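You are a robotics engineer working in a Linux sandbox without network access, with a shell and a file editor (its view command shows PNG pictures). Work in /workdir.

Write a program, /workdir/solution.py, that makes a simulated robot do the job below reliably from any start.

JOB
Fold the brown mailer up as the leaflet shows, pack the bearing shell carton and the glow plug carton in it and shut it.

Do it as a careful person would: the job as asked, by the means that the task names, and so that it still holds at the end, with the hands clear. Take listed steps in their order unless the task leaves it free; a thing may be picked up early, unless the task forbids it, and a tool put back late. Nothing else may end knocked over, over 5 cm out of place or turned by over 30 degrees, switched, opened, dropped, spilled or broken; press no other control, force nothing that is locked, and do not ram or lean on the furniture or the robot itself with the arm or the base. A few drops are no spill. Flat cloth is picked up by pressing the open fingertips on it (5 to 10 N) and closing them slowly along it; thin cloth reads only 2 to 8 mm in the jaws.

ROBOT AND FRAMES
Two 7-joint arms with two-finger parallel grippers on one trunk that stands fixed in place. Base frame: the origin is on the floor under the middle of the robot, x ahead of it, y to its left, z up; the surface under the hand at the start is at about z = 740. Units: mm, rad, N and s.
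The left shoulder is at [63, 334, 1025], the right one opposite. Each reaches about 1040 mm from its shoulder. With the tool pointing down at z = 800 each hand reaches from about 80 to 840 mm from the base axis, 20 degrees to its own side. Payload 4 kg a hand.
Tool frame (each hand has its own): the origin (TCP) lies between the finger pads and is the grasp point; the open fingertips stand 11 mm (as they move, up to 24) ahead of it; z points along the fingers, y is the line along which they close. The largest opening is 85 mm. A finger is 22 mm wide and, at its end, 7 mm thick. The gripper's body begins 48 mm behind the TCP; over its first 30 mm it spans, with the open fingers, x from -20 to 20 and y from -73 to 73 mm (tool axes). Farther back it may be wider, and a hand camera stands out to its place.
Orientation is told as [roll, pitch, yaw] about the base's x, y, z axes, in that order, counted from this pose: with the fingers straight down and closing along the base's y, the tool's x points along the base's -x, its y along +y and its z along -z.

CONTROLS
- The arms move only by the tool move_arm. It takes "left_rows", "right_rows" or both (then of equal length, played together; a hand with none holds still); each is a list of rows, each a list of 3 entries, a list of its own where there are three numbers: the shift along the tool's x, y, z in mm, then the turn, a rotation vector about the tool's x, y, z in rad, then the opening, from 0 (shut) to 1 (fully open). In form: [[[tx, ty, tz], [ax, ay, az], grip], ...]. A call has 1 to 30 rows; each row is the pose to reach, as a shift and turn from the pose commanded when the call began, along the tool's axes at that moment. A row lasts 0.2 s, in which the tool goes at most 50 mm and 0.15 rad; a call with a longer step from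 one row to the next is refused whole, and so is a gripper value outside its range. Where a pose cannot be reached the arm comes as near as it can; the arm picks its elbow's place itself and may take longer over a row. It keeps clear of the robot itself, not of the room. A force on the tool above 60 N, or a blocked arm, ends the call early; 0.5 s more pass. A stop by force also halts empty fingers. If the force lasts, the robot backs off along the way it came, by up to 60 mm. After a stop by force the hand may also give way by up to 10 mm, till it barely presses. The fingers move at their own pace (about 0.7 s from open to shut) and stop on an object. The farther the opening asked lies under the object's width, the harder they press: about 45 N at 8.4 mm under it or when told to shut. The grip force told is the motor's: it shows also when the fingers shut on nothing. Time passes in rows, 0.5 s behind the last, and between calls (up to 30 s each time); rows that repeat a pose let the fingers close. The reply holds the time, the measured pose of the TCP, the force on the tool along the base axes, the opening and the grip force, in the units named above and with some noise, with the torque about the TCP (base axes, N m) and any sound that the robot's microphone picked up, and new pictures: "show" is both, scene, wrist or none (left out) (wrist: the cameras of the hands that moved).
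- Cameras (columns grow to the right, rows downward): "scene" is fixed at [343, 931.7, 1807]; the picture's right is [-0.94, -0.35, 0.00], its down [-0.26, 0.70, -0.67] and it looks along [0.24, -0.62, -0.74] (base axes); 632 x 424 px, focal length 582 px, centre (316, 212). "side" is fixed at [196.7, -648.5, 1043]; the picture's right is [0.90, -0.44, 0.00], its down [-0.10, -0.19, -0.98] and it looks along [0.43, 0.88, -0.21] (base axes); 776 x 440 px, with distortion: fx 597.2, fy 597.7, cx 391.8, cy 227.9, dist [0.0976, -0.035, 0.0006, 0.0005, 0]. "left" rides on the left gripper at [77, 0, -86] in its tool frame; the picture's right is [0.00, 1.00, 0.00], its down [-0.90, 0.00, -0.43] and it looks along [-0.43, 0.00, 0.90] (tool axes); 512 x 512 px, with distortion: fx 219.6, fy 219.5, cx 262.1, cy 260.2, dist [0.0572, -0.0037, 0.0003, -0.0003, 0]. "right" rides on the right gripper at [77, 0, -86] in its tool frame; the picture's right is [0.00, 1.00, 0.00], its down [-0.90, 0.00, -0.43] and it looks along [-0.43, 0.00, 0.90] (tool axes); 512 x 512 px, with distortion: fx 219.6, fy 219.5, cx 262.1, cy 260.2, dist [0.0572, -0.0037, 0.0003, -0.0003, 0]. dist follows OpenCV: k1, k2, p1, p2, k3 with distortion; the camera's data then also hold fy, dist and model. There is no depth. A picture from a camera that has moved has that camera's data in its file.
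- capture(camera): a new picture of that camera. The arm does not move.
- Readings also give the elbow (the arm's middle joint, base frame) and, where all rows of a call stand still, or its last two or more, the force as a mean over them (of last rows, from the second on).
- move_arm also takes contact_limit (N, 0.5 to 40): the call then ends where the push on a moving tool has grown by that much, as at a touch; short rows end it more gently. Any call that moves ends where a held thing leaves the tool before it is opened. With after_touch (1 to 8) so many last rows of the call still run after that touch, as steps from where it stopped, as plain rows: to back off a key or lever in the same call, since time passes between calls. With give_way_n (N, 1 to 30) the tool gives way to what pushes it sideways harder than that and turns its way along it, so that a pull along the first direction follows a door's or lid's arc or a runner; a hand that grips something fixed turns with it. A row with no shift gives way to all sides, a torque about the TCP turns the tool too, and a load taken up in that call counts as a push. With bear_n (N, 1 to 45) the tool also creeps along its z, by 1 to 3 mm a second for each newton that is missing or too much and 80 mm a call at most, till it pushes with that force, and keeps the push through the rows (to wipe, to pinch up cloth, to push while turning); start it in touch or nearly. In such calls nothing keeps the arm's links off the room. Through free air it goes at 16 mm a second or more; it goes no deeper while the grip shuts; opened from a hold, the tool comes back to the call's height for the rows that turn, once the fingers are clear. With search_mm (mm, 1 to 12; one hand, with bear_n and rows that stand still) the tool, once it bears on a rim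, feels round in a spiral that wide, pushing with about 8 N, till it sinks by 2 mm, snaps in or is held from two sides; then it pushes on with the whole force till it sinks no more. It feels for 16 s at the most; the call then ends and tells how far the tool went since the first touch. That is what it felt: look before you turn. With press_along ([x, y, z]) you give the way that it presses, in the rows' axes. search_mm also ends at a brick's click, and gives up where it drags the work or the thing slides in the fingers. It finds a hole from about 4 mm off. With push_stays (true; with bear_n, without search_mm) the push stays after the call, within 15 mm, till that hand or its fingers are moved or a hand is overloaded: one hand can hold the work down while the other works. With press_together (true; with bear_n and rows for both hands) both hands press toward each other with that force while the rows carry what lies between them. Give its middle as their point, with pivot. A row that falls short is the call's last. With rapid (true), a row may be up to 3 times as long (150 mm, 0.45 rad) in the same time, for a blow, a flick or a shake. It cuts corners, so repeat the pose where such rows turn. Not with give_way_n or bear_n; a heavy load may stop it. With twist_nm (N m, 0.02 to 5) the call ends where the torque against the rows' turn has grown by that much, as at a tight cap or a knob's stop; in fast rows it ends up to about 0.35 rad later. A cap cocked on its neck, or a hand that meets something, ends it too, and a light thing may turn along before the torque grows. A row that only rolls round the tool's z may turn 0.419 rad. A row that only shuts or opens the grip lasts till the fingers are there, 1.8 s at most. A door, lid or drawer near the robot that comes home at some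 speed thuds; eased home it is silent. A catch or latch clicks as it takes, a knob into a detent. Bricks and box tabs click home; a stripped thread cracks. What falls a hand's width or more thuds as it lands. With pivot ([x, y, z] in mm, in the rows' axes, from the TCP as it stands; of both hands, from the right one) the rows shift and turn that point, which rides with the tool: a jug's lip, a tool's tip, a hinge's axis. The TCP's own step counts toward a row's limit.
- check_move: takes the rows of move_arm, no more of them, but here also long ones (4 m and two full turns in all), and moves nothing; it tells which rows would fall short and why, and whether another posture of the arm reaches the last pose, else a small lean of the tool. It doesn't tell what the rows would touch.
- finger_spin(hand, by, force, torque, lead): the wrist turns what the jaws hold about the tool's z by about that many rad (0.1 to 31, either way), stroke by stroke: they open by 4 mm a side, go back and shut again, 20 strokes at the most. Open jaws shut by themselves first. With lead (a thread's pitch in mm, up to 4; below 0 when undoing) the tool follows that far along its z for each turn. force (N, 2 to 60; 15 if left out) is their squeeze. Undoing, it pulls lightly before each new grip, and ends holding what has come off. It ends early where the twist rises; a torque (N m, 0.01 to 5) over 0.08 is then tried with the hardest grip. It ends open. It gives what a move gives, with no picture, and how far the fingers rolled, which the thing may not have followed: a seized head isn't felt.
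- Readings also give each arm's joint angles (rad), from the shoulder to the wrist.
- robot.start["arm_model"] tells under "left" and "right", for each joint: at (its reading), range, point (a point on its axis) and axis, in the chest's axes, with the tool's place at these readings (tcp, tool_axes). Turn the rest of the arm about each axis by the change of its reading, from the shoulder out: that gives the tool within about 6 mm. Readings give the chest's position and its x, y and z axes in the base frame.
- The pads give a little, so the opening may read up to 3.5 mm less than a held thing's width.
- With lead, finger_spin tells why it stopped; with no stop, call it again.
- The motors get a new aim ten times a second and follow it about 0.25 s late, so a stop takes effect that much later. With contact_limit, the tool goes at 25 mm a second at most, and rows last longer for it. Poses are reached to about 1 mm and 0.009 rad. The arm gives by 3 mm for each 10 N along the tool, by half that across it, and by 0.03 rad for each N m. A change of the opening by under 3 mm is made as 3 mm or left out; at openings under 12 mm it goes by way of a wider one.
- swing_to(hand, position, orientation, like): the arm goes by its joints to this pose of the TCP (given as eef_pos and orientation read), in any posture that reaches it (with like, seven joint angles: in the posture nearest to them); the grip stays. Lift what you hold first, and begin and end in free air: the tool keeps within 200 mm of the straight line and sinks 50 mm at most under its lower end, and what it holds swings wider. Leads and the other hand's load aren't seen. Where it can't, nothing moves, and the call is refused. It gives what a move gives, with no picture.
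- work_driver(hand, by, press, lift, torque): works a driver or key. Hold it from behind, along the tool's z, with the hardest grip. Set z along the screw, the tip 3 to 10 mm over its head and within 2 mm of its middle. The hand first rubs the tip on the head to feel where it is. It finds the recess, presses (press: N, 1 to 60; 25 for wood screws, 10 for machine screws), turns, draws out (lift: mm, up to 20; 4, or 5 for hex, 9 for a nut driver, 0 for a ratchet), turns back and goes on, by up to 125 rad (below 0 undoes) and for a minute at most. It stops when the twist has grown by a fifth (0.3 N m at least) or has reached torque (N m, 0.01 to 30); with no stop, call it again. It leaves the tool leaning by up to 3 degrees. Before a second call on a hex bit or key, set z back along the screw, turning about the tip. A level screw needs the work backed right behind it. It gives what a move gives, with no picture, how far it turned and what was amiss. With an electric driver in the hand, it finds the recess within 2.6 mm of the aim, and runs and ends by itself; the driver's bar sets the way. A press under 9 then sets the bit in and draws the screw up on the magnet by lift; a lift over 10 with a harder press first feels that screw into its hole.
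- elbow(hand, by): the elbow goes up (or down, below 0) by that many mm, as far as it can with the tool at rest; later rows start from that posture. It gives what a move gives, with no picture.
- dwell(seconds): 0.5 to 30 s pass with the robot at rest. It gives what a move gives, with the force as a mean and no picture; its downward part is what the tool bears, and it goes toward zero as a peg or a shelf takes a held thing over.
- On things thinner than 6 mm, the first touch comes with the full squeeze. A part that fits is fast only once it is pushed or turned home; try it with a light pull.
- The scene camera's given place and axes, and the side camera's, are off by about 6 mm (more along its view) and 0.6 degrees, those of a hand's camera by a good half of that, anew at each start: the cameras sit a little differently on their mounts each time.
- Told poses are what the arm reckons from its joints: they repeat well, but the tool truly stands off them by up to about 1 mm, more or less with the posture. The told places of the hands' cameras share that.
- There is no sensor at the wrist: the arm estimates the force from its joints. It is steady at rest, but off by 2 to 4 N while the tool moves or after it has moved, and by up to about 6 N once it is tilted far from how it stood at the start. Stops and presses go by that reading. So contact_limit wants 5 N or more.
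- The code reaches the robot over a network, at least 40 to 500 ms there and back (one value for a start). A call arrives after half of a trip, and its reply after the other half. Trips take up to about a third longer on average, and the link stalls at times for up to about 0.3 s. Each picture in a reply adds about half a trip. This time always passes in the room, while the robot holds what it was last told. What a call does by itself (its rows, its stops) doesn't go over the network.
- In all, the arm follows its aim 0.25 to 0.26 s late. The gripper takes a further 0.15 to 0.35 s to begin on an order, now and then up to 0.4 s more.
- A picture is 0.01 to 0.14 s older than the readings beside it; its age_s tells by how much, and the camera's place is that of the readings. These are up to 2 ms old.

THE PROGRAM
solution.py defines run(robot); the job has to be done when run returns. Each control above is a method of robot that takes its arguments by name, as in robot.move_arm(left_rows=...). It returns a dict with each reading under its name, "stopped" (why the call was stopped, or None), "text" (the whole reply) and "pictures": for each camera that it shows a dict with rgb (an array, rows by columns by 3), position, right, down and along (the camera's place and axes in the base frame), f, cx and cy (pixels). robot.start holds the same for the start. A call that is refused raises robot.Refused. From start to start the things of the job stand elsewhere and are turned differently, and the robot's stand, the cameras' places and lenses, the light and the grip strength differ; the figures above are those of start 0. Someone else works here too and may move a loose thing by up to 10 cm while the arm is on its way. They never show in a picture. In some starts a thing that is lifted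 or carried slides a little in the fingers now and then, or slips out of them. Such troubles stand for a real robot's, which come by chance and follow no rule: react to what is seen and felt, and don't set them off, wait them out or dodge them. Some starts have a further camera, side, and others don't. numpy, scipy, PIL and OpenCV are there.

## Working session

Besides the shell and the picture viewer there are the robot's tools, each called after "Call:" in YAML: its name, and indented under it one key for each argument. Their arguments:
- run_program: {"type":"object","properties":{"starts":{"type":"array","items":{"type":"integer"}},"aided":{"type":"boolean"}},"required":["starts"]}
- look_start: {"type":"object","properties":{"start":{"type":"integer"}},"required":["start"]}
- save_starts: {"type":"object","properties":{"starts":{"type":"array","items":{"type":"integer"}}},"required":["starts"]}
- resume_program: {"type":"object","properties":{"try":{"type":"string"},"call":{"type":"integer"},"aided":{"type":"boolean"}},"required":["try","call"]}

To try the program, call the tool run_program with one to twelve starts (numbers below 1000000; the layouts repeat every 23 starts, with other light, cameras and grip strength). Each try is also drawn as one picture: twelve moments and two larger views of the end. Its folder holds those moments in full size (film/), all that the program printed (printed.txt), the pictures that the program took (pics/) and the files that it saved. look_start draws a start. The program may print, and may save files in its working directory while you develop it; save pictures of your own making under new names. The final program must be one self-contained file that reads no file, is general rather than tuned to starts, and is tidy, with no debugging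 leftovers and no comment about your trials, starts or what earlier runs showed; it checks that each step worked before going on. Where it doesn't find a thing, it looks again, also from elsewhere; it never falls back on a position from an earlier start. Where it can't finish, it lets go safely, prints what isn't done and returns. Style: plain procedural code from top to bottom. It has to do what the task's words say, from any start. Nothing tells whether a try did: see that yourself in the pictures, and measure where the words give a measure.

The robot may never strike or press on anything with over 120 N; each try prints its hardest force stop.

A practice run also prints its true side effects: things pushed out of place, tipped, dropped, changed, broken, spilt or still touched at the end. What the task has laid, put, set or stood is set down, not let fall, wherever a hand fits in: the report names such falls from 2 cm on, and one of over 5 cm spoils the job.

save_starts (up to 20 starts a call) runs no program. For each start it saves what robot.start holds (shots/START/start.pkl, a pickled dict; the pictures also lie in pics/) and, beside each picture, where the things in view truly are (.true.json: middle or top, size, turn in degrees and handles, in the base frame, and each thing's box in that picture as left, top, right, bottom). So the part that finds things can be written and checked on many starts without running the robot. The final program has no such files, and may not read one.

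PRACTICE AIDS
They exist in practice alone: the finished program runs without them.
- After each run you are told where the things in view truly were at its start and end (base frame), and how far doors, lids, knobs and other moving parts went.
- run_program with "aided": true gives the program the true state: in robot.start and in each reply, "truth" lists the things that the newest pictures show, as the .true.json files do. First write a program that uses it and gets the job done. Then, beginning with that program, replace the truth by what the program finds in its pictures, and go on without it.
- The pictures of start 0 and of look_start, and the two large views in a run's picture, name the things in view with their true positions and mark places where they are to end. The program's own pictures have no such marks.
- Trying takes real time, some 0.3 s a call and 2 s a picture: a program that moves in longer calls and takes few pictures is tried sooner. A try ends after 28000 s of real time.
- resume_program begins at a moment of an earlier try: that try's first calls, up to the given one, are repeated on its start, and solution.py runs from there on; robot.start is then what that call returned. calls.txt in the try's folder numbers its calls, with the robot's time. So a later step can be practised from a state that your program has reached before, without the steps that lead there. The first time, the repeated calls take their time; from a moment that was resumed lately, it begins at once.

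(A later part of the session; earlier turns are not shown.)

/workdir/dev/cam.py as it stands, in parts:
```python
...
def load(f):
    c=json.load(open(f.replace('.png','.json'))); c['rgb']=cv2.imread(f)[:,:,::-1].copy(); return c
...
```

```bash
cd /workdir && cat rs; cat mk; cat dev/watch.py; cat rv; cat lg
```

```text
#!/bin/bash
# rs run N files...: solution.py that takes up the saved state of step N, then runs `trial(robot)` of the files
cd /workdir; r=$1; n=$2; shift; shift
python - "$r" "$n" > /tmp/st.py <<'P'
import sys,base64,zlib
print('import base64,zlib,pickle\nSAVED=pickle.loads(zlib.decompress(base64.b64decode(%r)))'%base64.b64encode(zlib.compress(open(f'/workdir/runs/{sys.argv[1]}/state_{sys.argv[2]}.pkl','rb').read())))
print('''def run(robot):
    state.clear(); state.update(SAVED); state['robot']=Spy(robot); state['last']=robot.start; wait(0.5)
    for h in SIDE: state[h+' aim']=pose_of(h)
    try: trial(state['robot'])
    except Exception: print(traceback.format_exc()[-900:])
    pickle.dump(SHOTS,open('shots.pkl','wb'))
''')
P
./mk dev/watch.py /tmp/st.py "$@"
#!/bin/bash
cd /workdir; cat src/[a-y]_*.py dev/x.py "$@" > solution.py && python -m py_compile solution.py && echo ok

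# ---- watches the real program: logs errors against the truth, saves the pictures
import pickle, traceback, time
SHOTS=[]; STAGE=['']; WORST={}
def wrap(name):
    def deco(f):
        old=globals()[name]; globals()[name]=lambda *a,**k: f(old,*a,**k); globals()[name].__name__=name
    return deco
def yaw_of(f): return math.degrees(math.atan2(f[1][1,0],f[1][0,0]))
def nm(k): return k[:2] if isinstance(k,str) else ''.join(w[0] for w in k[0].split())+'RL'[k[1]>0]
@wrap('rank_postures')
def _(old,*a,**k):
    r=old(*a,**k); state['rating']=r[0][0]; return r
@wrap('prepare')
def _(old,pic,hand):
    n=CNT[0]-1
    SHOTS.append(dict(pic={**pic,'rgb':cv2.imencode('.png',pic['rgb'])[1]},hand=hand,kind=traceback.extract_stack()[-4].name,stage=STAGE[0],call=n+1,truth={k:dict(t,fresh=t['seen']>n) for k,t in T.items()},believed=pickle.loads(pickle.dumps({k:v for k,v in state.items() if k not in('robot','last')})),last={k:v for k,v in state['last'].items() if k not in('pictures','truth','text')}))
    return old(pic,hand)
@wrap('fit_mailer')
def _(old,pic):
    f,a=old(pic); m=T.get('brown mailer'); sup=np.round(support(pic,f,a),2).tolist()
    if m:
        e=np.round([*((f[0][:2]-m['centre'][:2])@f[1][:2,:2]),(yaw_of(f)-m['yaw']+90)%360-180],1).tolist()
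        d=' '.join(f"{nm(NAMES[k])}{a[NAMES[k]]:.0f}/{t['now']:.0f}" for k,t in T.items() if k in NAMES and t['seen']==CNT[0] and abs(a[NAMES[k]]-t['now'])>5)
        log('FIT',len(SHOTS)-1,SHOTS[-1]['kind'],'err',e,'sup',sup,'moved',round(moved_by(f)),d)
    else: log('FIT',len(SHOTS)-1,SHOTS[-1]['kind'],'sup',sup,'moved',round(moved_by(f)),np.round(f[0][:2]),round(yaw_of(f)),' '.join(f'{nm(k)}{a[k]:.0f}' for k in loose_hinges()))
    return f,a
def report(what):
    out=[]; m=T.get('brown mailer')
    for k,v in sorted(T.items()):
        if 'now' in v and abs(v['now']-SAID.get(k,0))>2.5: out.append(f"{nm(NAMES[k])}={v['now']:.0f}"); SAID[k]=v['now']
    log('STEP',what,f'#{CNT[0]}',' '.join(out),f"|{m['centre'][0]:.0f} {m['centre'][1]:.0f} {m['yaw']+90:.0f}" if m else '')
def staged(old,*a):
    STAGE[0]=old.__name__+''.join(' '+str(x)[:4] for x in a); log('BEGIN',STAGE[0],CNT[0])
    pickle.dump({k:v for k,v in state.items() if k not in('robot','last')},open(f'state_{CNT[0]}.pkl','wb'))
    try: old(*a)
    except Exception as e:
        print('!!',STAGE[0],CNT[0]); log('TROUBLE',STAGE[0],repr(e),traceback.format_exc()[-700:]); state['robot'].capture(camera='scene'); raise
    if T: state['robot'].capture(camera='scene')
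    report(STAGE[0])
for _n in 'survey set_aside fold_front_wall fold_back_wall fold_ear fold_side pack crease_flap fold_wing shut_lid'.split(): wrap(_n)(staged)
@wrap('run')
def _(old,robot):
    state['dev hands']=[]
    try: old(Spy(robot))
    except Exception: print(traceback.format_exc()[-600:])
    pickle.dump(SHOTS,open('shots.pkl','wb'))
#!/bin/bash
# rv run: review of a batch
for d in /workdir/runs/$1_start*; do echo "== $(basename $d) $(tail -1 $d/printed.txt | cut -c1-90) | $(grep -c ^BEGIN $d/log.txt) steps, $(tail -1 $d/calls.txt | cut -d' ' -f1-3)"
grep -E '^(NOTE|TROUBLE)' $d/log.txt | grep -v 'heard: click' | sed 's/Traceback.*//' | cut -c1-130 | head -${2:-8}
python - $d <<'P'
import sys,re,ast,collections
L=open(sys.argv[1]+'/log.txt').read().split('\n'); B=collections.Counter(' '.join(l.split()[1:-1]) for l in L if l.startswith('BEGIN'))
if max(B.values())>1: print('  repeated',{k:v for k,v in B.items() if v>1})
for l in L:
    m=re.match(r'FIT (\d+) (\w+) err (\[.*?\]) sup (\[.*?\]) moved (\d+) (.*)',l)
    if m:
        e=ast.literal_eval(m[3]); s=ast.literal_eval(m[4]); bad=[x for x in m[6].split() if not re.match(r'[fb]e[LR]-?\d/-1',x) and (lambda a:abs(int(a[0])-int(a[1]))>11)(re.findall(r'-?\d+',x))]
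        if (m[2]!='check_place' and (max(abs(e[0]),abs(e[1])-1)>4 or abs(e[2])>1.5 or s[0]<.6 or bad)) or int(m[5])>(11 if m[2]=='check_place' else 14): print('  ',l[:120])
P
done
#!/bin/bash
# lg run from to
python - "$@" <<'P'
import sys,re,glob
f=sorted(glob.glob(f'/workdir/runs/{sys.argv[1]}/log.txt'))[0]; a=int(sys.argv[2]); b=int(sys.argv[3]); on=False; out=''
for l in open(f):
    l=l.rstrip()
    if l.startswith('#'):
        n=int(l[1:].split()[0]); on=a<=n<=b and 'capture' not in l
        if on:
            l=re.sub(r"'press_along': \[[^\]]*\]|'like': \[[^\]]*\]|move_arm |t=\S+ |['{}]|_rows|the force on the tool changed.*",'',l); out+='\n'+l[:150]
    elif on: out+=' '+(l.strip() if len(sys.argv)>4 else re.sub(r' q \[.*','',l.strip()))
print(out)
P
```

```bash
cd /workdir && python - <<'E'
from PIL import Image, ImageDraw
L=[(230,'079_left'),(230,'096_right'),(230,'102_left'),(230,'118_right'),
   (242,'349_right'),(242,'355_right'),(242,'372_right'),(242,'377_right'),
   (242,'409_left'),(242,'428_right'),(242,'433_left'),(242,'439_left'),
   (236,'536_right'),(236,'564_left'),(236,'570_right'),(236,'581_right')]
W=Image.new('RGB',(1600,1600))
for i,(s,n) in enumerate(L):
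    a=Image.open(f'runs/061_start{s}/pics/{n}.png').convert('RGB').resize((400,400))
    ImageDraw.Draw(a).text((5,5),f'{s} {n}',fill=(255,255,0))
    W.paste(a,((i%4)*400,(i//4)*400))
W.save('/tmp/tr061.png')
E
```

```text
(no output)
```

View /tmp/tr061.png

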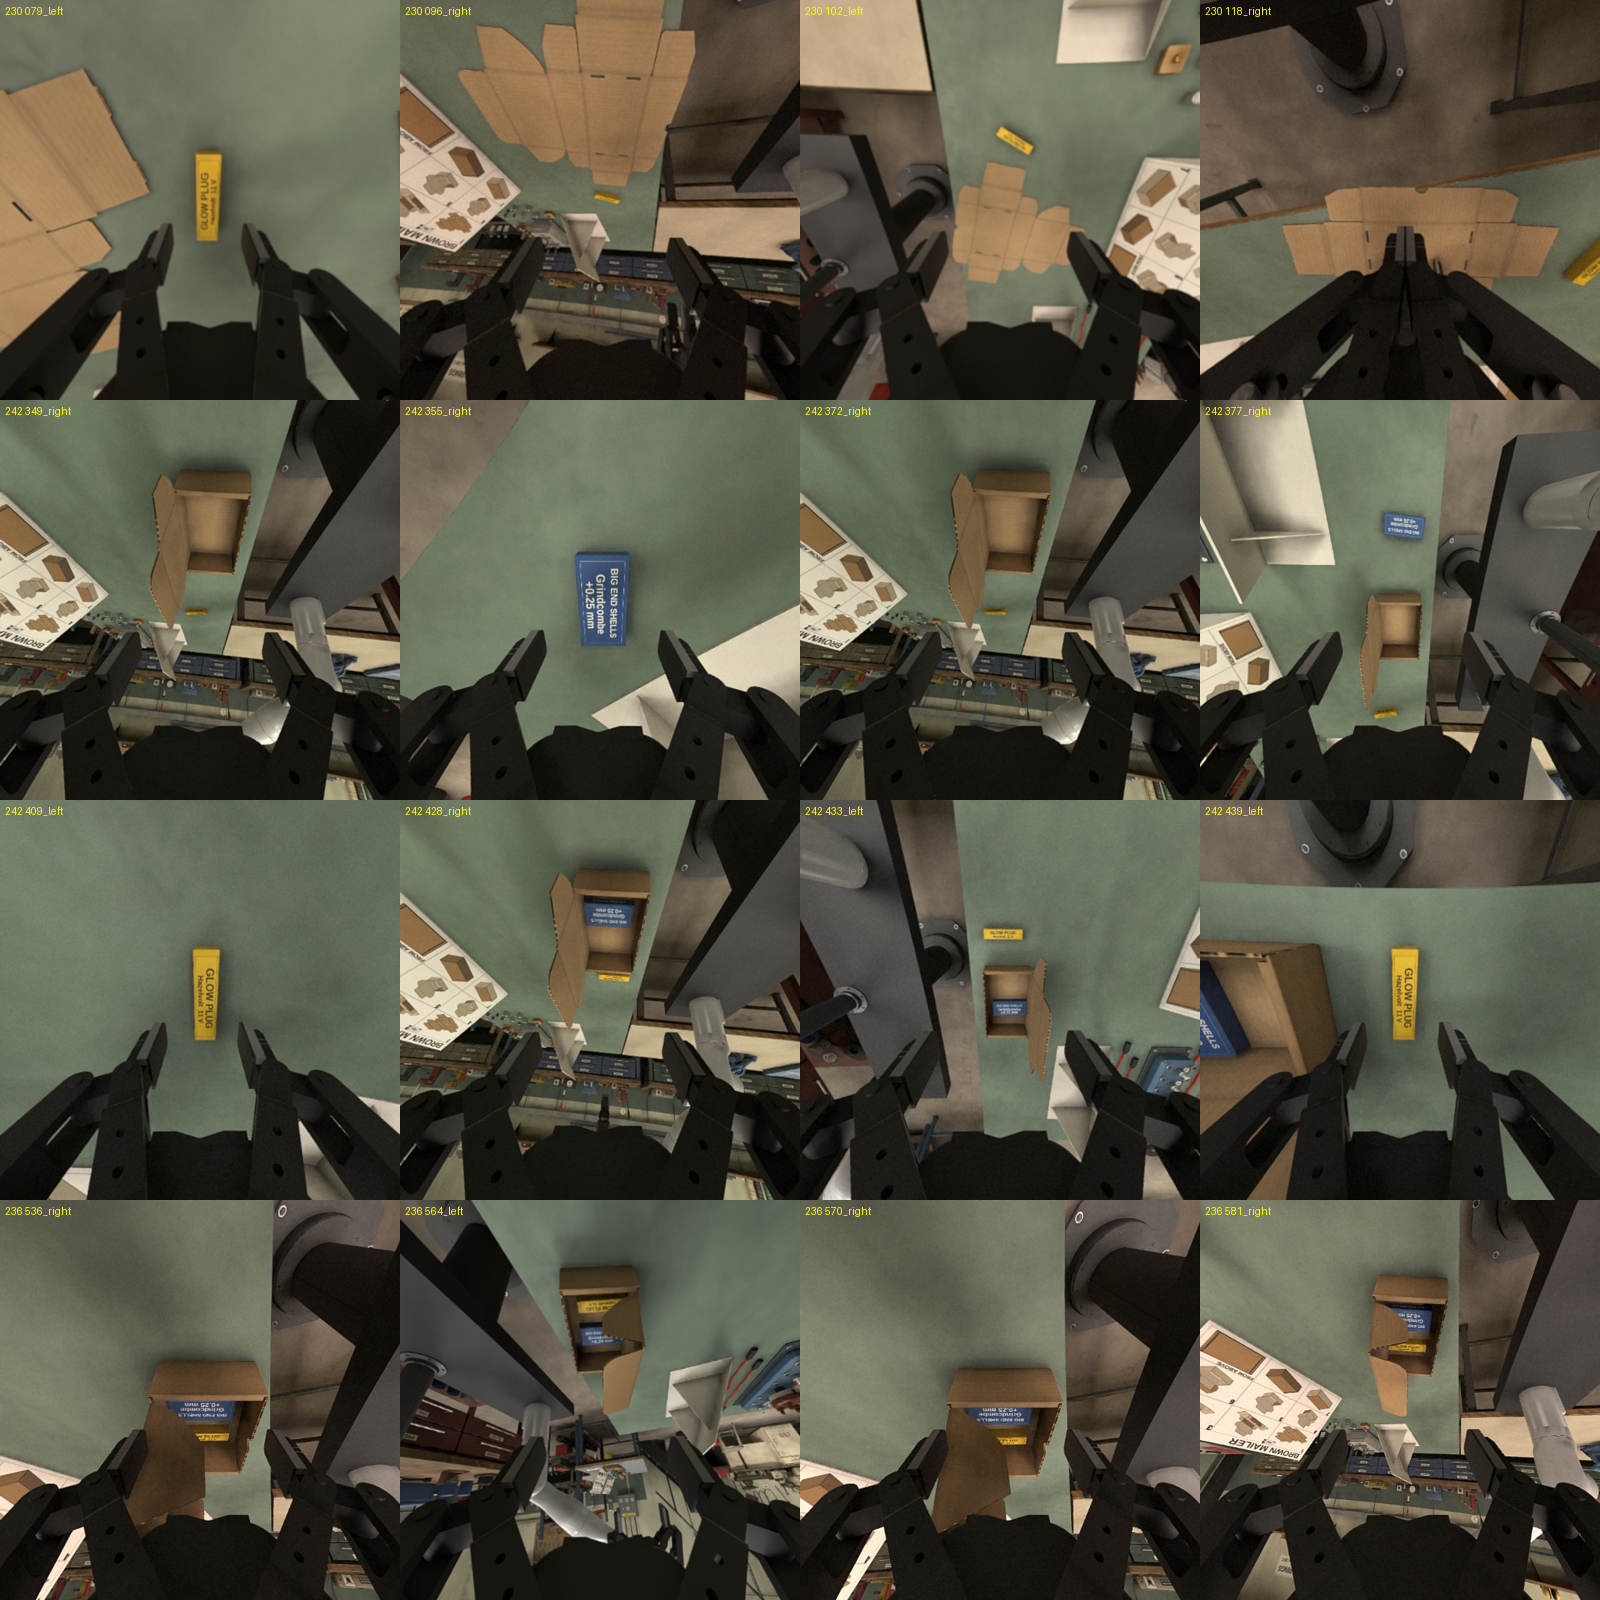

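```bash
cd /workdir && ./mk dev/watch.py && cat dev/x.py
```

```text
ok

# ---------------------------------------------------------------- experiment aids
LOG=open('log.txt','w'); T={}; CNT=[0]
def log(*a): print(*a,file=LOG,flush=True)
STD=('t:','left_','right_','chest ','left joints allow','right joints allow')
class Spy:
    def __init__(s,r): s.r=r; s.start=r.start; s.Refused=r.Refused; s.note(r.start,'start',{'hand':'both'}); CNT[0]=0
    def note(s,r,n,k):
        CNT[0]+=1
        for t in r.get('truth') or []: t['seen']=CNT[0]; T[t['name'].replace('brown mailer ','')]=t
        hs=[h for h in('left','right') if h+'_rows' in k or k.get('hand') in(h,'both') or n=='dwell']
        if hs: state['dev hands']=hs
        txt='|'.join(l for l in r['text'].split('\n') if not l.startswith(STD) and not l.startswith('stops so far'))[:260]
        log(f"#{CNT[0]} {n} t={r.get('t')}",{a:(len(b) if 'rows' in a else np.round(b,2).tolist() if isinstance(b,list) else b) for a,b in k.items() if a not in('position','orientation')},txt)
        if 'out of reach' in txt or 'heard' in txt or 'leant' in txt or 'passed its limit' in txt or 'block' in txt: log('NOTE',CNT[0],txt[:130])
        if n=='swing_to':
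            log('rating',state.get('rating'))
            if state.get('rating',1)<.1: log('NOTE rating',CNT[0],k['hand'],round(state['rating'],2))
        for h in hs:
            if 't' in r:
                p=np.array(r[h+'_eef_pos']); R=Rotation.from_euler('xyz',r[h+'_orientation']).as_matrix()@TOOL_DOWN
                tp=p+R[:,2]*reach_of_tips(min(1,r[h+'_finger_gap']/85)); f=np.array(r[h+'_force'])
                if 'mailer' in state: tp=to_mailer(tp); f=state['mailer'][1].T@f
                log('    ',h[0],'tip',tp.round(1).tolist(),'F',f.round(1).tolist(),'gap',r[h+'_finger_gap'],'q',np.round(r[h+'_joint angles'],2).tolist())
        return r
    def __getattr__(s,n):
        f=getattr(s.r,n)
        return lambda **k: s.note(f(**k),n,k)
def setbox(x,y,a): state['mailer']=(np.array([x,y,740.]),turn(UP,a))
def dev_begin(robot,box=None,**angles):
    state['robot']=Spy(robot); state['last']=robot.start; state['angles']={'front':86,'back':88,'lid':2,'flap':0,**angles}
    for h in SIDE: state[h+' grip']=min(1,robot.start[h+'_finger_gap']/85) if robot.start[h+'_finger_gap']>6 else 0; state[h+' aim']=pose_of(h)
    if box: setbox(*box)
def snap(*cams):
    n=CNT[0]
    for c in cams or ('scene',): state['robot'].capture(camera=c)
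    return {k:t for k,t in T.items() if t['seen']>n}
NAMES={'front wall':'front','back wall':'back','lid':'lid','tuck flap':'flap'}
for _s,_n in HAND.items(): NAMES.update({f'{_n} {a}':(b,_s) for a,b in (('front ear',)*2,('back ear',)*2,('outer wall','outer'),('wall top','top'),('inner wall','inner'),('lid wing','wing'))})
def true_look(*cams):
    t=snap(*cams); m=T['brown mailer']; setbox(*m['centre'][:2],m['yaw']+90)
    for k,v in t.items():
        if k in NAMES: state['angles'][NAMES[k]]=v['now']
def short(k): return ''.join(w[0] for w in k.split())
SAID={}
def say(what,*cams):
    hs=state.get('dev hands',[]); t=snap(*cams); m=t.get('brown mailer'); out=[]
    for k,v in sorted(t.items()):
        if 'now' in v and abs(v['now']-SAID.get(k,0))>1.5: out.append(f"{short(k)}={v['now']:.0f}"); SAID[k]=v['now']
    print(what,f'#{CNT[0]}',' '.join(out),f"| {m['centre'][0]:.0f} {m['centre'][1]:.0f} {m['yaw']+90:.0f} t{m['tilt']}" if m else '',*[f"{h[0]}{force_on(h).round().astype(int).tolist()} g{state['last'][h+'_finger_gap']}" for h in hs])
```

Call:
run_program:
  starts: [236,259,242]
  aided: true

```text
start 236: the program ran to its end; ended at 1229 s after 535 calls; force stops 0; side effects: none; picture: runs/062_start236/film.png
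truly, at the start (base frame, mm): brown mailer middle [501.0, 14.0, 741.0], turned -104.0 degrees; bearing shell carton middle [423.0, -357.0, 750.0], turned 4.0 degrees; brown mailer inside top [505.0, 13.0, 743.0], turned -104.0 degrees; glow plug carton middle [567.0, 432.0, 751.0], turned -157.0 degrees; brown mailer right wall top middle [458.0, -155.0, 741.0], turned to 0.0 degrees (shut 90.0, open 0.0); brown mailer right inner wall middle [448.0, -191.0, 741.0], turned to 0.0 degrees (shut 90.0, open 0.0); brown mailer left inner wall middle [554.0, 219.0, 741.0], turned to 0.0 degrees (shut 90.0, open 0.0); brown mailer right outer wall middle [467.0, -119.0, 741.0], turned to 0.0 degrees (shut 90.0, open 0.0); brown mailer left wall top middle [545.0, 184.0, 741.0], turned to 0.0 degrees (shut 90.0, open 0.0); brown mailer left front ear middle [440.0, 163.0, 741.0], turned to -0.0 degrees (shut 90.0, open 0.0); brown mailer right front ear middle [376.0, -86.0, 741.0], turned to -0.0 degrees (shut 90.0, open 0.0); brown mailer left outer wall middle [536.0, 147.0, 741.0], turned to 0.0 degrees (shut 90.0, open 0.0); brown mailer right back ear middle [563.0, -135.0, 741.0], turned to 0.0 degrees (shut 90.0, open 0.0); brown mailer left back ear middle [627.0, 115.0, 741.0], turned to 0.0 degrees (shut 90.0, open 0.0); brown mailer front wall middle [407.0, 39.0, 741.0], turned to 0.0 degrees (shut 90.0, open 0.0); brown mailer back wall middle [596.0, -10.0, 741.0], turned to -0.0 degrees (shut 90.0, open 0.0)
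truly, at the end (base frame, mm): brown mailer middle [421.0, -18.0, 741.0], turned -105.0 degrees; bearing shell carton middle [422.0, -47.0, 753.0], turned -15.0 degrees; brown mailer inside top [425.0, -19.0, 743.0], turned -105.0 degrees; glow plug carton middle [440.0, 26.0, 754.0], turned 166.0 degrees; brown mailer right wall top middle [396.0, -115.0, 810.0], turned to 90.3 degrees (shut 90.0, open 0.0); brown mailer right lid wing middle [399.0, -106.0, 782.0], turned to 94.8 degrees (shut 90.0, open 0.0); brown mailer right back ear middle [429.0, -124.0, 774.0], turned to 89.6 degrees (shut 90.0, open 0.0); brown mailer right outer wall middle [395.0, -119.0, 776.0], turned to 89.6 degrees (shut 90.0, open 0.0); brown mailer right inner wall middle [397.0, -112.0, 776.0], turned to 89.1 degrees (shut 90.0, open 0.0); brown mailer left wall top middle [447.0, 79.0, 809.0], turned to 92.4 degrees (shut 90.0, open 0.0); brown mailer lid middle [422.0, -19.0, 807.0], turned to 91.4 degrees (shut 90.0, open 0.0); brown mailer right front ear middle [361.0, -106.0, 774.0], turned to 89.6 degrees (shut 90.0, open 0.0); brown mailer back wall middle [483.0, -35.0, 776.0], turned to 90.6 degrees (shut 90.0, open 0.0); brown mailer left lid wing middle [445.0, 68.0, 782.0], turned to 94.9 degrees (shut 90.0, open 0.0); brown mailer left front ear middle [412.0, 87.0, 775.0], turned to 89.6 degrees (shut 90.0, open 0.0); brown mailer left outer wall middle [447.0, 82.0, 776.0], turned to 89.6 degrees (shut 90.0, open 0.0)
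truly, parts that move: brown mailer right wall top turns from 90 (shut) to 0 (open) degrees: 0 at the start, 0 to 92.2 on the way, 90.3 at the end; brown mailer right inner wall turns from 90 (shut) to 0 (open) degrees: 0 at the start, 0 to 121.2 on the way, 89.1 at the end; brown mailer left inner wall turns from 90 (shut) to 0 (open) degrees: 0 at the start, 0 to 107.4 on the way, 87 at the end; brown mailer right outer wall turns from 90 (shut) to 0 (open) degrees: 0 at the start, 0 to 90.4 on the way, 89.6 at the end; brown mailer left wall top turns from 90 (shut) to 0 (open) degrees: 0 at the start, 0 to 99.7 on the way, 92.4 at the end; brown mailer left front ear turns from 90 (shut) to 0 (open) degrees: -0 at the start, -46.9 to 143.9 on the way, 89.6 at the end; brown mailer right front ear turns from 90 (shut) to 0 (open) degrees: -0 at the start, -46.9 to 139.9 on the way, 89.6 at the end; brown mailer left outer wall turns from 90 (shut) to 0 (open) degrees: 0 at the start, 0 to 90.4 on the way, 89.6 at the end
!! set_aside bear 47
Trouble: the bearing shell carton is not square in the fingers
The mailer is folded, packed and shut.

start 259: the program ran to its end; ended at 1337 s after 518 calls; force stops 0; side effects: none; picture: runs/062_start259/film.png
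truly, at the start (base frame, mm): brown mailer middle [501.0, 14.0, 741.0], turned -104.0 degrees; bearing shell carton middle [423.0, -357.0, 750.0], turned 4.0 degrees; brown mailer inside top [505.0, 13.0, 743.0], turned -104.0 degrees; glow plug carton middle [567.0, 432.0, 751.0], turned -157.0 degrees; brown mailer left inner wall middle [554.0, 219.0, 741.0], turned to 0.0 degrees (shut 90.0, open 0.0); brown mailer left wall top middle [545.0, 184.0, 741.0], turned to 0.0 degrees (shut 90.0, open 0.0); brown mailer left front ear middle [440.0, 163.0, 741.0], turned to -0.0 degrees (shut 90.0, open 0.0); brown mailer left outer wall middle [536.0, 147.0, 741.0], turned to 0.0 degrees (shut 90.0, open 0.0); brown mailer right inner wall middle [448.0, -191.0, 741.0], turned to 0.0 degrees (shut 90.0, open 0.0); brown mailer right wall top middle [458.0, -155.0, 741.0], turned to 0.0 degrees (shut 90.0, open 0.0); brown mailer right outer wall middle [467.0, -119.0, 741.0], turned to 0.0 degrees (shut 90.0, open 0.0); brown mailer right front ear middle [376.0, -86.0, 741.0], turned to -0.0 degrees (shut 90.0, open 0.0); brown mailer left back ear middle [627.0, 115.0, 741.0], turned to 0.0 degrees (shut 90.0, open 0.0); brown mailer right back ear middle [563.0, -135.0, 741.0], turned to 0.0 degrees (shut 90.0, open 0.0); brown mailer front wall middle [407.0, 39.0, 741.0], turned to 0.0 degrees (shut 90.0, open 0.0); brown mailer back wall middle [596.0, -10.0, 741.0], turned to -0.0 degrees (shut 90.0, open 0.0)
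truly, at the end (base frame, mm): brown mailer middle [420.0, -27.0, 741.0], turned -104.0 degrees; bearing shell carton middle [419.0, -56.0, 753.0], turned -14.0 degrees; brown mailer inside top [423.0, -28.0, 743.0], turned -104.0 degrees; glow plug carton middle [435.0, 20.0, 754.0], turned 167.0 degrees; brown mailer right wall top middle [395.0, -124.0, 809.0], turned to 90.5 degrees (shut 90.0, open 0.0); brown mailer right lid wing middle [398.0, -114.0, 782.0], turned to 94.3 degrees (shut 90.0, open 0.0); brown mailer right back ear middle [429.0, -132.0, 774.0], turned to 89.6 degrees (shut 90.0, open 0.0); brown mailer right outer wall middle [394.0, -127.0, 776.0], turned to 89.6 degrees (shut 90.0, open 0.0); brown mailer lid middle [420.0, -27.0, 807.0], turned to 91.2 degrees (shut 90.0, open 0.0); brown mailer right inner wall middle [396.0, -120.0, 776.0], turned to 88.9 degrees (shut 90.0, open 0.0); brown mailer left wall top middle [444.0, 70.0, 809.0], turned to 92.6 degrees (shut 90.0, open 0.0); brown mailer right front ear middle [361.0, -115.0, 775.0], turned to 89.6 degrees (shut 90.0, open 0.0); brown mailer back wall middle [481.0, -42.0, 776.0], turned to 90.9 degrees (shut 90.0, open 0.0); brown mailer left lid wing middle [442.0, 61.0, 782.0], turned to 93.5 degrees (shut 90.0, open 0.0); brown mailer left front ear middle [410.0, 79.0, 775.0], turned to 89.6 degrees (shut 90.0, open 0.0); brown mailer left outer wall middle [445.0, 74.0, 776.0], turned to 89.6 degrees (shut 90.0, open 0.0)
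truly, parts that move: brown mailer left inner wall turns from 90 (shut) to 0 (open) degrees: 0 at the start, 0 to 107.7 on the way, 86.8 at the end; brown mailer left wall top turns from 90 (shut) to 0 (open) degrees: 0 at the start, 0 to 99.7 on the way, 92.6 at the end; brown mailer left front ear turns from 90 (shut) to 0 (open) degrees: -0 at the start, -27.8 to 139.9 on the way, 89.6 at the end; brown mailer left outer wall turns from 90 (shut) to 0 (open) degrees: 0 at the start, 0 to 90.4 on the way, 89.6 at the end; brown mailer right inner wall turns from 90 (shut) to 0 (open) degrees: 0 at the start, 0 to 120.7 on the way, 88.9 at the end; brown mailer right wall top turns from 90 (shut) to 0 (open) degrees: 0 at the start, 0 to 92.9 on the way, 90.5 at the end; brown mailer right outer wall turns from 90 (shut) to 0 (open) degrees: 0 at the start, 0 to 90.4 on the way, 89.6 at the end; brown mailer right front ear turns from 90 (shut) to 0 (open) degrees: -0 at the start, -27.8 to 142.9 on the way, 89.6 at the end
The mailer is folded, packed and shut.

start 242: the program ran to its end; ended at 1232 s after 528 calls; force stops 0; side effects: none; picture: runs/062_start242/film.png
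truly, at the start (base frame, mm): brown mailer middle [552.0, 163.0, 741.0], turned -111.0 degrees; bearing shell carton middle [506.0, -135.0, 750.0], turned -40.0 degrees; brown mailer inside top [556.0, 162.0, 743.0], turned -111.0 degrees; glow plug carton middle [487.0, 469.0, 751.0], turned 12.0 degrees; brown mailer right inner wall middle [478.0, -35.0, 741.0], turned to 0.0 degrees (shut 90.0, open 0.0); brown mailer right wall top middle [491.0, 0.0, 741.0], turned to 0.0 degrees (shut 90.0, open 0.0); brown mailer right outer wall middle [504.0, 35.0, 741.0], turned to 0.0 degrees (shut 90.0, open 0.0); brown mailer right front ear middle [416.0, 77.0, 741.0], turned to -0.0 degrees (shut 90.0, open 0.0); brown mailer left inner wall middle [627.0, 361.0, 741.0], turned to 0.0 degrees (shut 90.0, open 0.0); brown mailer right back ear middle [598.0, 9.0, 741.0], turned to 0.0 degrees (shut 90.0, open 0.0); brown mailer left front ear middle [507.0, 318.0, 741.0], turned to -0.0 degrees (shut 90.0, open 0.0); brown mailer left wall top middle [614.0, 327.0, 741.0], turned to 0.0 degrees (shut 90.0, open 0.0); brown mailer left outer wall middle [601.0, 292.0, 741.0], turned to 0.0 degrees (shut 90.0, open 0.0); brown mailer right lid wing middle [694.0, -15.0, 741.0], turned to 0.0 degrees (shut 90.0, open 0.0); brown mailer front wall middle [461.0, 198.0, 741.0], turned to 0.0 degrees (shut 90.0, open 0.0); brown mailer back wall middle [644.0, 129.0, 741.0], turned to -0.0 degrees (shut 90.0, open 0.0)
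truly, at the end (base frame, mm): brown mailer middle [419.0, -25.0, 741.0], turned -104.0 degrees; bearing shell carton middle [418.0, -55.0, 753.0], turned -14.0 degrees; brown mailer inside top [423.0, -26.0, 743.0], turned -104.0 degrees; glow plug carton middle [435.0, 18.0, 754.0], turned -13.0 degrees; brown mailer right wall top middle [395.0, -122.0, 809.0], turned to 90.7 degrees (shut 90.0, open 0.0); brown mailer right lid wing middle [398.0, -113.0, 782.0], turned to 93.0 degrees (shut 90.0, open 0.0); brown mailer right back ear middle [429.0, -130.0, 774.0], turned to 89.6 degrees (shut 90.0, open 0.0); brown mailer right outer wall middle [394.0, -125.0, 776.0], turned to 89.6 degrees (shut 90.0, open 0.0); brown mailer right inner wall middle [396.0, -119.0, 776.0], turned to 88.7 degrees (shut 90.0, open 0.0); brown mailer lid middle [420.0, -25.0, 807.0], turned to 91.2 degrees (shut 90.0, open 0.0); brown mailer left wall top middle [443.0, 72.0, 809.0], turned to 92.6 degrees (shut 90.0, open 0.0); brown mailer right front ear middle [361.0, -114.0, 775.0], turned to 89.6 degrees (shut 90.0, open 0.0); brown mailer back wall middle [481.0, -40.0, 776.0], turned to 90.9 degrees (shut 90.0, open 0.0); brown mailer left lid wing middle [441.0, 61.0, 782.0], turned to 97.2 degrees (shut 90.0, open 0.0); brown mailer left front ear middle [409.0, 81.0, 775.0], turned to 89.6 degrees (shut 90.0, open 0.0); brown mailer left outer wall middle [444.0, 76.0, 776.0], turned to 89.6 degrees (shut 90.0, open 0.0)
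truly, parts that move: brown mailer right inner wall turns from 90 (shut) to 0 (open) degrees: 0 at the start, 0 to 121.2 on the way, 88.7 at the end; brown mailer right wall top turns from 90 (shut) to 0 (open) degrees: 0 at the start, 0 to 92.5 on the way, 90.7 at the end; brown mailer right outer wall turns from 90 (shut) to 0 (open) degrees: 0 at the start, -0.8 to 90.4 on the way, 89.6 at the end; brown mailer right front ear turns from 90 (shut) to 0 (open) degrees: -0 at the start, -27.9 to 140.4 on the way, 89.6 at the end; brown mailer left inner wall turns from 90 (shut) to 0 (open) degrees: 0 at the start, 0 to 108.3 on the way, 86.8 at the end; brown mailer right back ear turns from 90 (shut) to 0 (open) degrees: 0 at the start, -11.3 to 146.5 on the way, 89.6 at the end; brown mailer left front ear turns from 90 (shut) to 0 (open) degrees: -0 at the start, -27.9 to 140.9 on the way, 89.6 at the end; brown mailer left wall top turns from 90 (shut) to 0 (open) degrees: 0 at the start, 0 to 99.8 on the way, 92.6 at the end
!! pack glow 355
Trouble: the left hand was stopped on its way
The mailer is folded, packed and shut.
```

```bash
cd /workdir && ./fin; ./rv 062; grep -E '^(STEP|FIT|BEGIN)' runs/062_start236/log.txt | cut -c1-170
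```

```text
final ok
== 062_start236 The mailer is folded, packed and shut. | 17 steps, 535 1228.9 s
TROUBLE set_aside bear Trouble('the bearing shell carton is not square in the fingers') 
NOTE rating 199 left -0.0
NOTE rating 397 left 0.0
   FIT 7 picture_from err [4.3, 3.9, -0.3] sup [0.96, 0.0] moved 4 
   FIT 12 picture_from err [4.3, 3.8, 0.1] sup [0.85, 0.0] moved 11 feL0/-23 feR0/-23
   FIT 14 picture_from err [2.0, -4.7, 1.0] sup [0.82, 0.0] moved 10 feL0/-23 feR0/-23
   FIT 15 picture_from err [1.3, -5.4, 0.3] sup [0.77, 0.0] moved 2 feL0/-17 feR0/-17
   FIT 16 picture_from err [1.4, -5.5, 1.1] sup [0.79, 0.0] moved 1 feL0/-17 feR0/-17
   FIT 17 picture_from err [2.4, -6.9, 0.8] sup [0.81, 0.0] moved 2 feL0/-17 feR0/-17
   FIT 18 picture_from err [2.4, -6.6, 0.8] sup [0.87, 0.0] moved 0 feR0/-17
   FIT 19 picture_from err [0.6, -5.5, 0.7] sup [0.9, 0.0] moved 2 feR0/-17
   FIT 22 picture_from err [2.8, 6.0, -0.1] sup [0.81, 0.0] moved 3 feR0/-17
   FIT 23 picture_from err [7.0, 6.6, 0.2] sup [0.81, 0.0] moved 5 feR0/-17
   FIT 24 picture_from err [6.0, 5.7, -0.6] sup [0.87, 0.0] moved 2 
   FIT 25 picture_from err [4.9, 5.6, -0.6] sup [0.88, 0.0] moved 1 
   FIT 28 picture_from err [1.6, -5.7, 0.3] sup [0.86, 0.0] moved 13 
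   FIT 29 picture_from err [1.5, -6.7, 0.8] sup [0.86, 0.0] moved 1 
   FIT 30 picture_from err [1.0, -7.1, 0.3] sup [0.86, 0.0] moved 2 iL93/86
   FIT 31 picture_from err [0.6, -5.9, 0.4] sup [0.83, 0.0] moved 1 
   FIT 40 picture_from err [3.0, 7.0, -0.8] sup [0.86, 0.0] moved 11 
   FIT 41 picture_from err [2.7, 5.4, 0.4] sup [0.87, 0.0] moved 2 
   FIT 42 picture_from err [0.4, 5.5, 0.7] sup [0.94, 0.0] moved 3 
   FIT 44 picture_from err [2.3, -5.5, 1.4] sup [0.86, 0.0] moved 14 
   FIT 45 picture_from err [1.4, -5.3, 1.3] sup [0.87, 0.0] moved 2 
   FIT 48 picture_from err [2.2, 5.4, 0.8] sup [0.95, 0.0] moved 10 
   FIT 50 picture_from err [0.4, -5.3, 0.6] sup [0.86, 0.0] moved 11 
   FIT 51 picture_from err [1.5, -5.3, 0.9] sup [0.95, 0.0] moved 2 
== 062_start242 The mailer is folded, packed and shut. | 17 steps, 528 1231.9 s
NOTE rating 176 left -0.01
TROUBLE pack glow Trouble('the left hand was stopped on its way') 
NOTE rating 397 left -0.0
  repeated {'pack glow': 2}
== 062_start259 The mailer is folded, packed and shut. | 17 steps, 518 1336.4 s
NOTE rating 194 left -0.0
NOTE rating 386 left 0.0
BEGIN survey 0
STEP survey #38  |501 14 -14
BEGIN set_aside bear 38
FIT 7 picture_from err [4.3, 3.9, -0.3] sup [0.96, 0.0] moved 4 
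BEGIN set_aside glow 62
STEP set_aside glow #81  |501 14 -14
BEGIN fold_front_wall 81
FIT 11 check_place err [-1.8, 0.7, -0.1] sup [0.64, 0.0] moved 7 
FIT 12 picture_from err [4.3, 3.8, 0.1] sup [0.85, 0.0] moved 11 feL0/-23 feR0/-23
STEP fold_front_wall #116 fr=88 feL=-23 feR=-23 |492 19 -15
BEGIN fold_back_wall 116
FIT 13 check_place err [-0.9, 1.7, 0.6] sup [0.8, 0.0] moved 7 feL0/-23 feR0/-23
FIT 14 picture_from err [2.0, -4.7, 1.0] sup [0.82, 0.0] moved 10 feL0/-23 feR0/-23
FIT 15 picture_from err [1.3, -5.4, 0.3] sup [0.77, 0.0] moved 2 feL0/-17 feR0/-17
STEP fold_back_wall #153 ba=79 beL=-12 feL=-17 wL=-3 beR=-12 feR=-17 |421 -5 -8
BEGIN fold_ear 1 1 153
FIT 16 picture_from err [1.4, -5.5, 1.1] sup [0.79, 0.0] moved 1 feL0/-17 feR0/-17
FIT 17 picture_from err [2.4, -6.9, 0.8] sup [0.81, 0.0] moved 2 feL0/-17 feR0/-17
STEP fold_ear 1 1 #174 beL=86 |421 -20 -15
BEGIN fold_ear -1 1 174
FIT 18 picture_from err [2.4, -6.6, 0.8] sup [0.87, 0.0] moved 0 feR0/-17
STEP fold_ear -1 1 #189 feL=84 |421 -20 -15
BEGIN fold_ear 1 -1 189
FIT 19 picture_from err [0.6, -5.5, 0.7] sup [0.9, 0.0] moved 2 feR0/-17
FIT 20 check_place err [-1.0, -3.4, 0.4] sup [0.68, 0.0] moved 3 feR0/-17
FIT 21 picture_from err [3.0, 5.0, 0.1] sup [0.81, 0.0] moved 12 feR0/-17
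FIT 22 picture_from err [2.8, 6.0, -0.1] sup [0.81, 0.0] moved 3 feR0/-17
STEP fold_ear 1 -1 #227 beR=87 wR=3 |423 141 -14
BEGIN fold_ear -1 -1 227
FIT 23 picture_from err [7.0, 6.6, 0.2] sup [0.81, 0.0] moved 5 feR0/-17
FIT 24 picture_from err [6.0, 5.7, -0.6] sup [0.87, 0.0] moved 2 
STEP fold_ear -1 -1 #248 feR=81 |457 73 0
BEGIN fold_side -1 248
FIT 25 picture_from err [4.9, 5.6, -0.6] sup [0.88, 0.0] moved 1 
STEP fold_side -1 #274 ba=88 feR=90 iR=88 oR=90 tR=91 |457 73 0
BEGIN fold_side 1 274
FIT 26 picture_from err [4.0, 4.8, -0.6] sup [0.95, 0.0] moved 1 
FIT 27 check_place err [-1.4, 1.7, 0.1] sup [0.83, 0.0] moved 8 li-4/1
FIT 28 picture_from err [1.6, -5.7, 0.3] sup [0.86, 0.0] moved 13 
FIT 29 picture_from err [1.5, -6.7, 0.8] sup [0.86, 0.0] moved 1 
FIT 30 picture_from err [1.0, -7.1, 0.3] sup [0.86, 0.0] moved 2 iL93/86
STEP fold_side 1 #329 beL=90 feL=90 iL=86 oL=90 tL=93 |421 -18 -14
BEGIN pack bear 329
FIT 31 picture_from err [0.6, -5.9, 0.4] sup [0.83, 0.0] moved 1 
FIT 32 picture_from err [3.2, 3.9, -0.1] sup [0.94, 0.0] moved 11 
FIT 34 check_place err [0.8, -4.5, 0.8] sup [0.65, 0.01] moved 11 
STEP pack bear #370  |420 6 -1
BEGIN pack glow 370
FIT 37 check_place err [2.7, -0.6, 0.5] sup [0.67, 0.01] moved 6 
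STEP pack glow #396  |419 11 -1
BEGIN fold_wing -1 396
FIT 39 check_place err [-2.2, -1.7, -0.2] sup [0.79, 0.0] moved 7 li-4/1
FIT 40 picture_from err [3.0, 7.0, -0.8] sup [0.86, 0.0] moved 11 
FIT 41 picture_from err [2.7, 5.4, 0.4] sup [0.87, 0.0] moved 2 
STEP fold_wing -1 #427 wR=96 |421 138 -14
BEGIN fold_wing 1 427
FIT 42 picture_from err [0.4, 5.5, 0.7] sup [0.94, 0.0] moved 3 
FIT 43 check_place err [-3.4, 1.2, 0.6] sup [0.85, 0.0] moved 6 
FIT 44 picture_from err [2.3, -5.5, 1.4] sup [0.86, 0.0] moved 14 
FIT 45 picture_from err [1.4, -5.3, 1.3] sup [0.87, 0.0] moved 2 
FIT 46 picture_from err [1.3, -5.0, 1.0] sup [0.86, 0.0] moved 1 
STEP fold_wing 1 #473 wL=96 |421 -19 -15
BEGIN crease_flap 1 473
FIT 47 picture_from err [1.0, -4.8, 0.9] sup [0.84, 0.0] moved 1 
STEP crease_flap 1 #491 li=4 fl=54 |421 -19 -15
BEGIN shut_lid 1 491
FIT 48 picture_from err [2.2, 5.4, 0.8] sup [0.95, 0.0] moved 10 
FIT 49 check_place err [2.0, 0.9, 0.4] sup [0.61, 0.0] moved 5 
FIT 50 picture_from err [0.4, -5.3, 0.6] sup [0.86, 0.0] moved 11 
FIT 51 picture_from err [1.5, -5.3, 0.9] sup [0.95, 0.0] moved 2 
STEP shut_lid 1 #535 ba=91 li=91 fl=88 |421 -18 -15
```

```bash
cd /workdir && ./lg 062_start236 10 18; python - <<'E'
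import pickle,glob,numpy as np
for f in sorted(glob.glob('runs/06[2]_start*/')+glob.glob('runs/057_start*/')+glob.glob('runs/048_start*/')):
    fs=sorted(glob.glob(f+'state_*.pkl'),key=lambda s:int(s.split('_')[-1][:-4]))
    s=pickle.load(open(fs[1],'rb'))
    print(f,round(s['table'],1),np.round(s['left mount'],2),np.round(s['right mount'],2),round(s['ahead']))
E
```

```text
#10 right: 4 r tip [398.8, -300.9, 1110.1] F [0.0, 0.9, 1.0] gap 85.3
#11 swing_to hand: right,  rating 0.32780843240107993 r tip [399.8, -300.3, 1109.8] F [0.9, 0.4, 1.9] gap 85.3
#12 right: 7 r tip [514.5, -460.1, 940.3] F [0.9, -0.2, 1.2] gap 0.0
#13 right: 4 r tip [513.6, -460.8, 790.0] F [-0.8, -1.5, 1.1] gap 0.0
#14 right: 20, contact_limit: 8 stopped in row 12 (right hand):  r tip [513.5, -460.7, 739.8] F [-0.7, 0.1, 1.4] gap 0.0
#15 right: 2 r tip [513.9, -460.3, 769.9] F [-0.1, 2.5, 0.9] gap 0.0
#16 right: 6 r tip [514.5, -459.6, 920.2] F [-0.1, 0.8, 0.4] gap 0.0
#17 right: 7 r tip [401.0, -300.0, 1096.6] F [0.1, 0.0, 1.0] gap 0.0
#18 swing_to hand: left,  rating 0.5 l tip [-104.3, 80.4, 428.8] F [-2.5, 0.2, 0.2] gap 85.3
runs/048_start1/ 739.6 [ 1.33 -2.47 14.36 -0.06  0.06 -0.1 ] [ 5.    2.14 -9.5   0.42 -0.03 -0.2 ] 360
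runs/048_start14/ 739.5 [ 2.89 -1.91  1.59  0.03  0.05 -0.05] [-1.73 -3.04  2.6   0.1  -0.23 -0.1 ] 420
runs/048_start18/ 739.2 [-1.64 -3.32  3.2  -0.15  0.22 -0.19] [ 0.68  1.48 -1.62  0.42 -0.08  0.16] 515
runs/048_start2/ 739.7 [-1.23 -1.69  2.91 -0.04  0.01 -0.07] [ 2.07 -2.89  3.43 -0.04 -0.26  0.08] 433
runs/048_start4/ 739.7 [-2.21 -2.11  1.24 -0.1   0.03 -0.21] [3.34 1.96 7.99 0.55 0.04 0.07] 433
runs/048_start5/ 739.8 [ 0.07 -1.97  1.67 -0.16 -0.31  0.1 ] [ 0.27 -1.44  2.41  0.11 -0.09  0.07] 430
runs/048_start6/ 739.8 [-2.36 -1.61  9.45  0.31 -0.31 -0.02] [-1.58  0.54  4.44  0.33  0.37 -0.17] 418
runs/048_start7/ 739.9 [-1.94 -2.12  6.48  0.02 -0.23  0.29] [-0.94 -1.46  5.92  0.06 -0.09  0.26] 420
runs/057_start10/ 740.0 [ 0.73 -4.65  5.36 -0.03 -0.36  0.01] [ 0.86  1.47  3.88  0.48 -0.09 -0.15] 471
runs/057_start11/ 739.8 [ 2.600e-01 -4.440e+00  1.208e+01  9.000e-02  1.000e-01  1.000e-02] [-2.09 -2.82  2.74  0.14  0.05 -0.3 ] 471
runs/057_start15/ 739.6 [-1.59  0.98  7.42  0.43 -0.27 -0.09] [-0.47 -4.55 -2.04  0.04  0.09  0.37] 430
runs/057_start16/ 739.7 [ 2.12 -1.81  4.5   0.14  0.06  0.05] [ 0.62 -0.92 -2.73  0.11 -0.5   0.23] 420
runs/057_start17/ 739.6 [-1.46 -2.24  2.88  0.02 -0.19 -0.17] [ 2.79 -0.67  2.3   0.35 -0.03 -0.26] 430
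runs/057_start19/ 739.6 [ 0.1  -3.69 10.05  0.22 -0.13 -0.07] [-0.31 -2.29  5.54  0.38 -0.21  0.14] 430
runs/057_start21/ 739.6 [-1.31  0.06  2.69  0.25 -0.48 -0.18] [1.78 0.05 1.56 0.08 0.06 0.18] 472
runs/057_start22/ 739.9 [ 0.13 -6.41  6.26  0.19 -0.24 -0.62] [ 1.97 -2.1   0.17  0.65  0.27  0.38] 419
runs/057_start8/ 739.6 [-0.87 -0.67 -4.45  0.15 -0.14  0.23] [ 2.86 -1.69 11.94  0.27  0.25 -0.23] 430
runs/057_start9/ 739.4 [ 0.45 -0.44  6.28  0.1  -0.42  0.12] [ 1.49 -2.99  7.2   0.21 -0.53  0.09] 430
runs/062_start236/ 739.8 [-0.85 -1.25  7.82  0.14 -0.19  0.21] [-2.08 -0.58  1.06  0.35 -0.18  0.04] 421
runs/062_start242/ 739.6 [ 1.87  0.33  9.3   0.24 -0.15 -0.36] [ 2.1  -2.19  4.48  0.18  0.11  0.1 ] 420
runs/062_start259/ 739.6 [-2.26 -5.35  0.76  0.28 -0.08 -0.32] [ 1.15 -1.72  3.68  0.17 -0.25 -0.18] 421
```

```bash
cd /workdir && cat dev/v17.py; ls dev; sed -n 1,60p dev/off.py
```

```text
# refit all saved shots of a run, with the exposure scaled: v17.py run scale hand
import glob,pickle,sys
exec(''.join(open(f).read() for f in sorted(glob.glob('/workdir/%s/[a-y]_*.py'%(sys.argv[4] if len(sys.argv)>4 else 'src')))))
NAMES={'front wall':'front','back wall':'back','lid':'lid','tuck flap':'flap'}
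for _s,_n in HAND.items(): NAMES.update({f'{_n} {a}':(b,_s) for a,b in (('front ear',)*2,('back ear',)*2,('outer wall','outer'),('wall top','top'),('inner wall','inner'),('lid wing','wing'))})
S=pickle.load(open(f'runs/{sys.argv[1]}/shots.pkl','rb')); K=float(sys.argv[2])
def one(k):
    s=S[k]; state.clear(); state.update(s['believed']); rgb=cv2.imdecode(s['pic']['rgb'],1)
    if K!=1: rgb=np.uint8(np.clip(rgb*K+np.random.randn(*rgb.shape)*1.5,0,255))
    p=prepare({**s['pic'],'rgb':rgb},s['hand'])
    if s['kind'] in('pick_up','carry'):
        n=[n for n in CARTONS if s['stage'].split()[-1]==n[:4]][0]; c=find_carton([p],n); t=s['truth'][n]
        return f"c{np.linalg.norm(c['centre']-t['centre'][:2]):.0f}" if c else 'cNONE'
    f,a=fit_mailer(p); m=s['truth']['brown mailer']; sup=support(p,f,a)
    e=np.abs((f[0][:2]-m['centre'][:2])).max(); bad=[f"{n}{a[NAMES[n]]-t['now']:.0f}" for n,t in s['truth'].items() if n in NAMES and t['fresh'] and NAMES[n] in state['expected'] and abs(a[NAMES[n]]-t['now'])>9]
    return f"{'k' if s['kind']=='check_place' else ''}{e:.0f}/{sup[0]*100:.0f}"+(f'/b{sup[1]:.2f}' if sup[1]>.01 else '')+''.join(bad)
import multiprocessing as mp
with mp.Pool(2) as p: print(sys.argv[1:],' '.join(p.map(one,[k for k,s in enumerate(S) if s['stage']!='survey' and s['hand'][0] in sys.argv[3]])))
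aided.py
ang.py
cam.py
clear.py
col.py
e1.py
e2.py
e3.py
e4.py
e5.py
e6.py
e7.py
e8.py
fitik.py
lay.py
mont.py
o1.py
o10.py
o11.py
o12.py
o2.py
o3.py
o4.py
o5.py
o6.py
o7.py
o8.py
o9.py
off.py
old
outl.py
outl2.py
pics.py
show.py
top.py
v1.py
v10.py
v11.py
v12.py
v13.py
v14.py
v15.py
v16.py
v17.py
v2.py
v3.py
v4.py
v5.py
v6.py
v7.py
v8.py
v9.py
vis.py
watch.py
x.py
# offline planner harness: a fake robot that only follows the arm's joints
import traceback,pickle,sys,glob,json
src=''.join(open(f).read() for f in sorted(glob.glob('/workdir/src/[a-y]_*.py')))+open('/workdir/dev/x.py').read().replace("open('log.txt','w')","open('/dev/null','w')")
exec(src)
exec(open('/workdir/dev/clear.py').read())
def say(*a): pass
def truth(n):
    T={}
    for f in glob.glob(f'/workdir/shots/{n}/pics/*.true.json'):
        for t in json.load(open(f))['things']: T[t['name']]=t
    return T
def why(hand,q):
    low,high=np.array(state['robot'].start['arm_model'][hand]['range']).T
    pts=chain(hand,q)[2]; links=along_links(pts)
    other=HAND[-SIDE[hand]]; ol=along_links(chain(other,np.array([state['last'][other+'_joint angles']]))[2])[0]
    m=np.minimum(q-low,high-q).min(0); d={f'q{j+1}':m[j] for j in range(7)}
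    d['sing']=np.abs(q[:,5]).min()+.15; d['apart']=(np.linalg.norm(links[:,:,None]-ol,axis=3).min()-110)/200
    d['elbow']=(pts[:,3,2].min()-980)/200; d['mast']=(np.hypot(links[...,0]+20,links[...,1]).min()-100)/200
    return d
class Fake:
    def __init__(s,n):
        s.start=pickle.load(open(f'/workdir/shots/{n}/start.pkl','rb')); s.r=dict(s.start); s.r['stopped']=None; s.r['text']=''; s.worst={}
    def put(s,h,pose,q):
        s.r[h+'_eef_pos']=pose[0]; s.r[h+'_orientation']=Rotation.from_matrix(pose[1]@TOOL_DOWN).as_euler('xyz'); s.r[h+'_joint angles']=q
    def swing_to(s,hand,position,orientation,like):
        s.put(hand,(np.array(position),Rotation.from_euler('xyz',orientation).as_matrix()@TOOL_DOWN),np.array(like)); return s.r
    def dwell(s,**k): return s.r
    def move_arm(s,**k):
        s.r['stopped']=None
        for h in SIDE:
            if h+'_rows' not in k: continue
            p,R=pose_of(h); q=np.array([s.r[h+'_joint angles']]); tr=[]; err=0
            for t,a,g in k[h+'_rows']:
                pose=(p+R@t,R@Rotation.from_rotvec(a).as_matrix()); q,e,_=follow(h,q,pose,4); tr.append(q[0]); err=max(err,e[0])
            s.put(h,pose,q[0]); s.r[h+'_finger_gap']=max(3,85*g); d=why(h,np.array(tr)); d['miss']=.5-err/3
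            st='>'.join(f.name for f in traceback.extract_stack() if f.name not in('play','play_hands','move','move_arm','rep','one','move_freely','<module>') and 'multiprocessing' not in f.filename)[-34:]
            for a,b in d.items(): s.worst[h[0]+a+' '+st]=min(s.worst.get(h[0]+a+' '+st,9),b)
        if 'contact_limit' in k: s.r['stopped']='touch'
        return s.r
def load_start(n):
    state.clear(); state['robot']=f=Fake(n); state['last']=f.r; state['table']=740; state['angles']={'front':0,'back':0,'lid':0,'flap':0}
    for h in SIDE: state[h+' grip']=1; state[h+' aim']=pose_of(h)
    for h in SIDE:
        r=rest_pose(h,axes(-UP,EX)); q=postures_for(h,r); f.put(h,r,q[np.abs(q[:,2]+.6*SIDE[h]).argmin()])
def rep(name,f,*a):
    w=state['robot'].worst; w.clear(); f(*a); k=min((k for k in w if 'go_to_rest' not in k or 'miss' in k),key=w.get)
    return f'{name}:{w[k]:.2f}'+(f'({k})' if w[k]<.12 else '')
EDGE={1:210,6:310,14:310,15:310,16:310,18:460,3:410,10:410,11:410,20:410,21:410,17:410}
```

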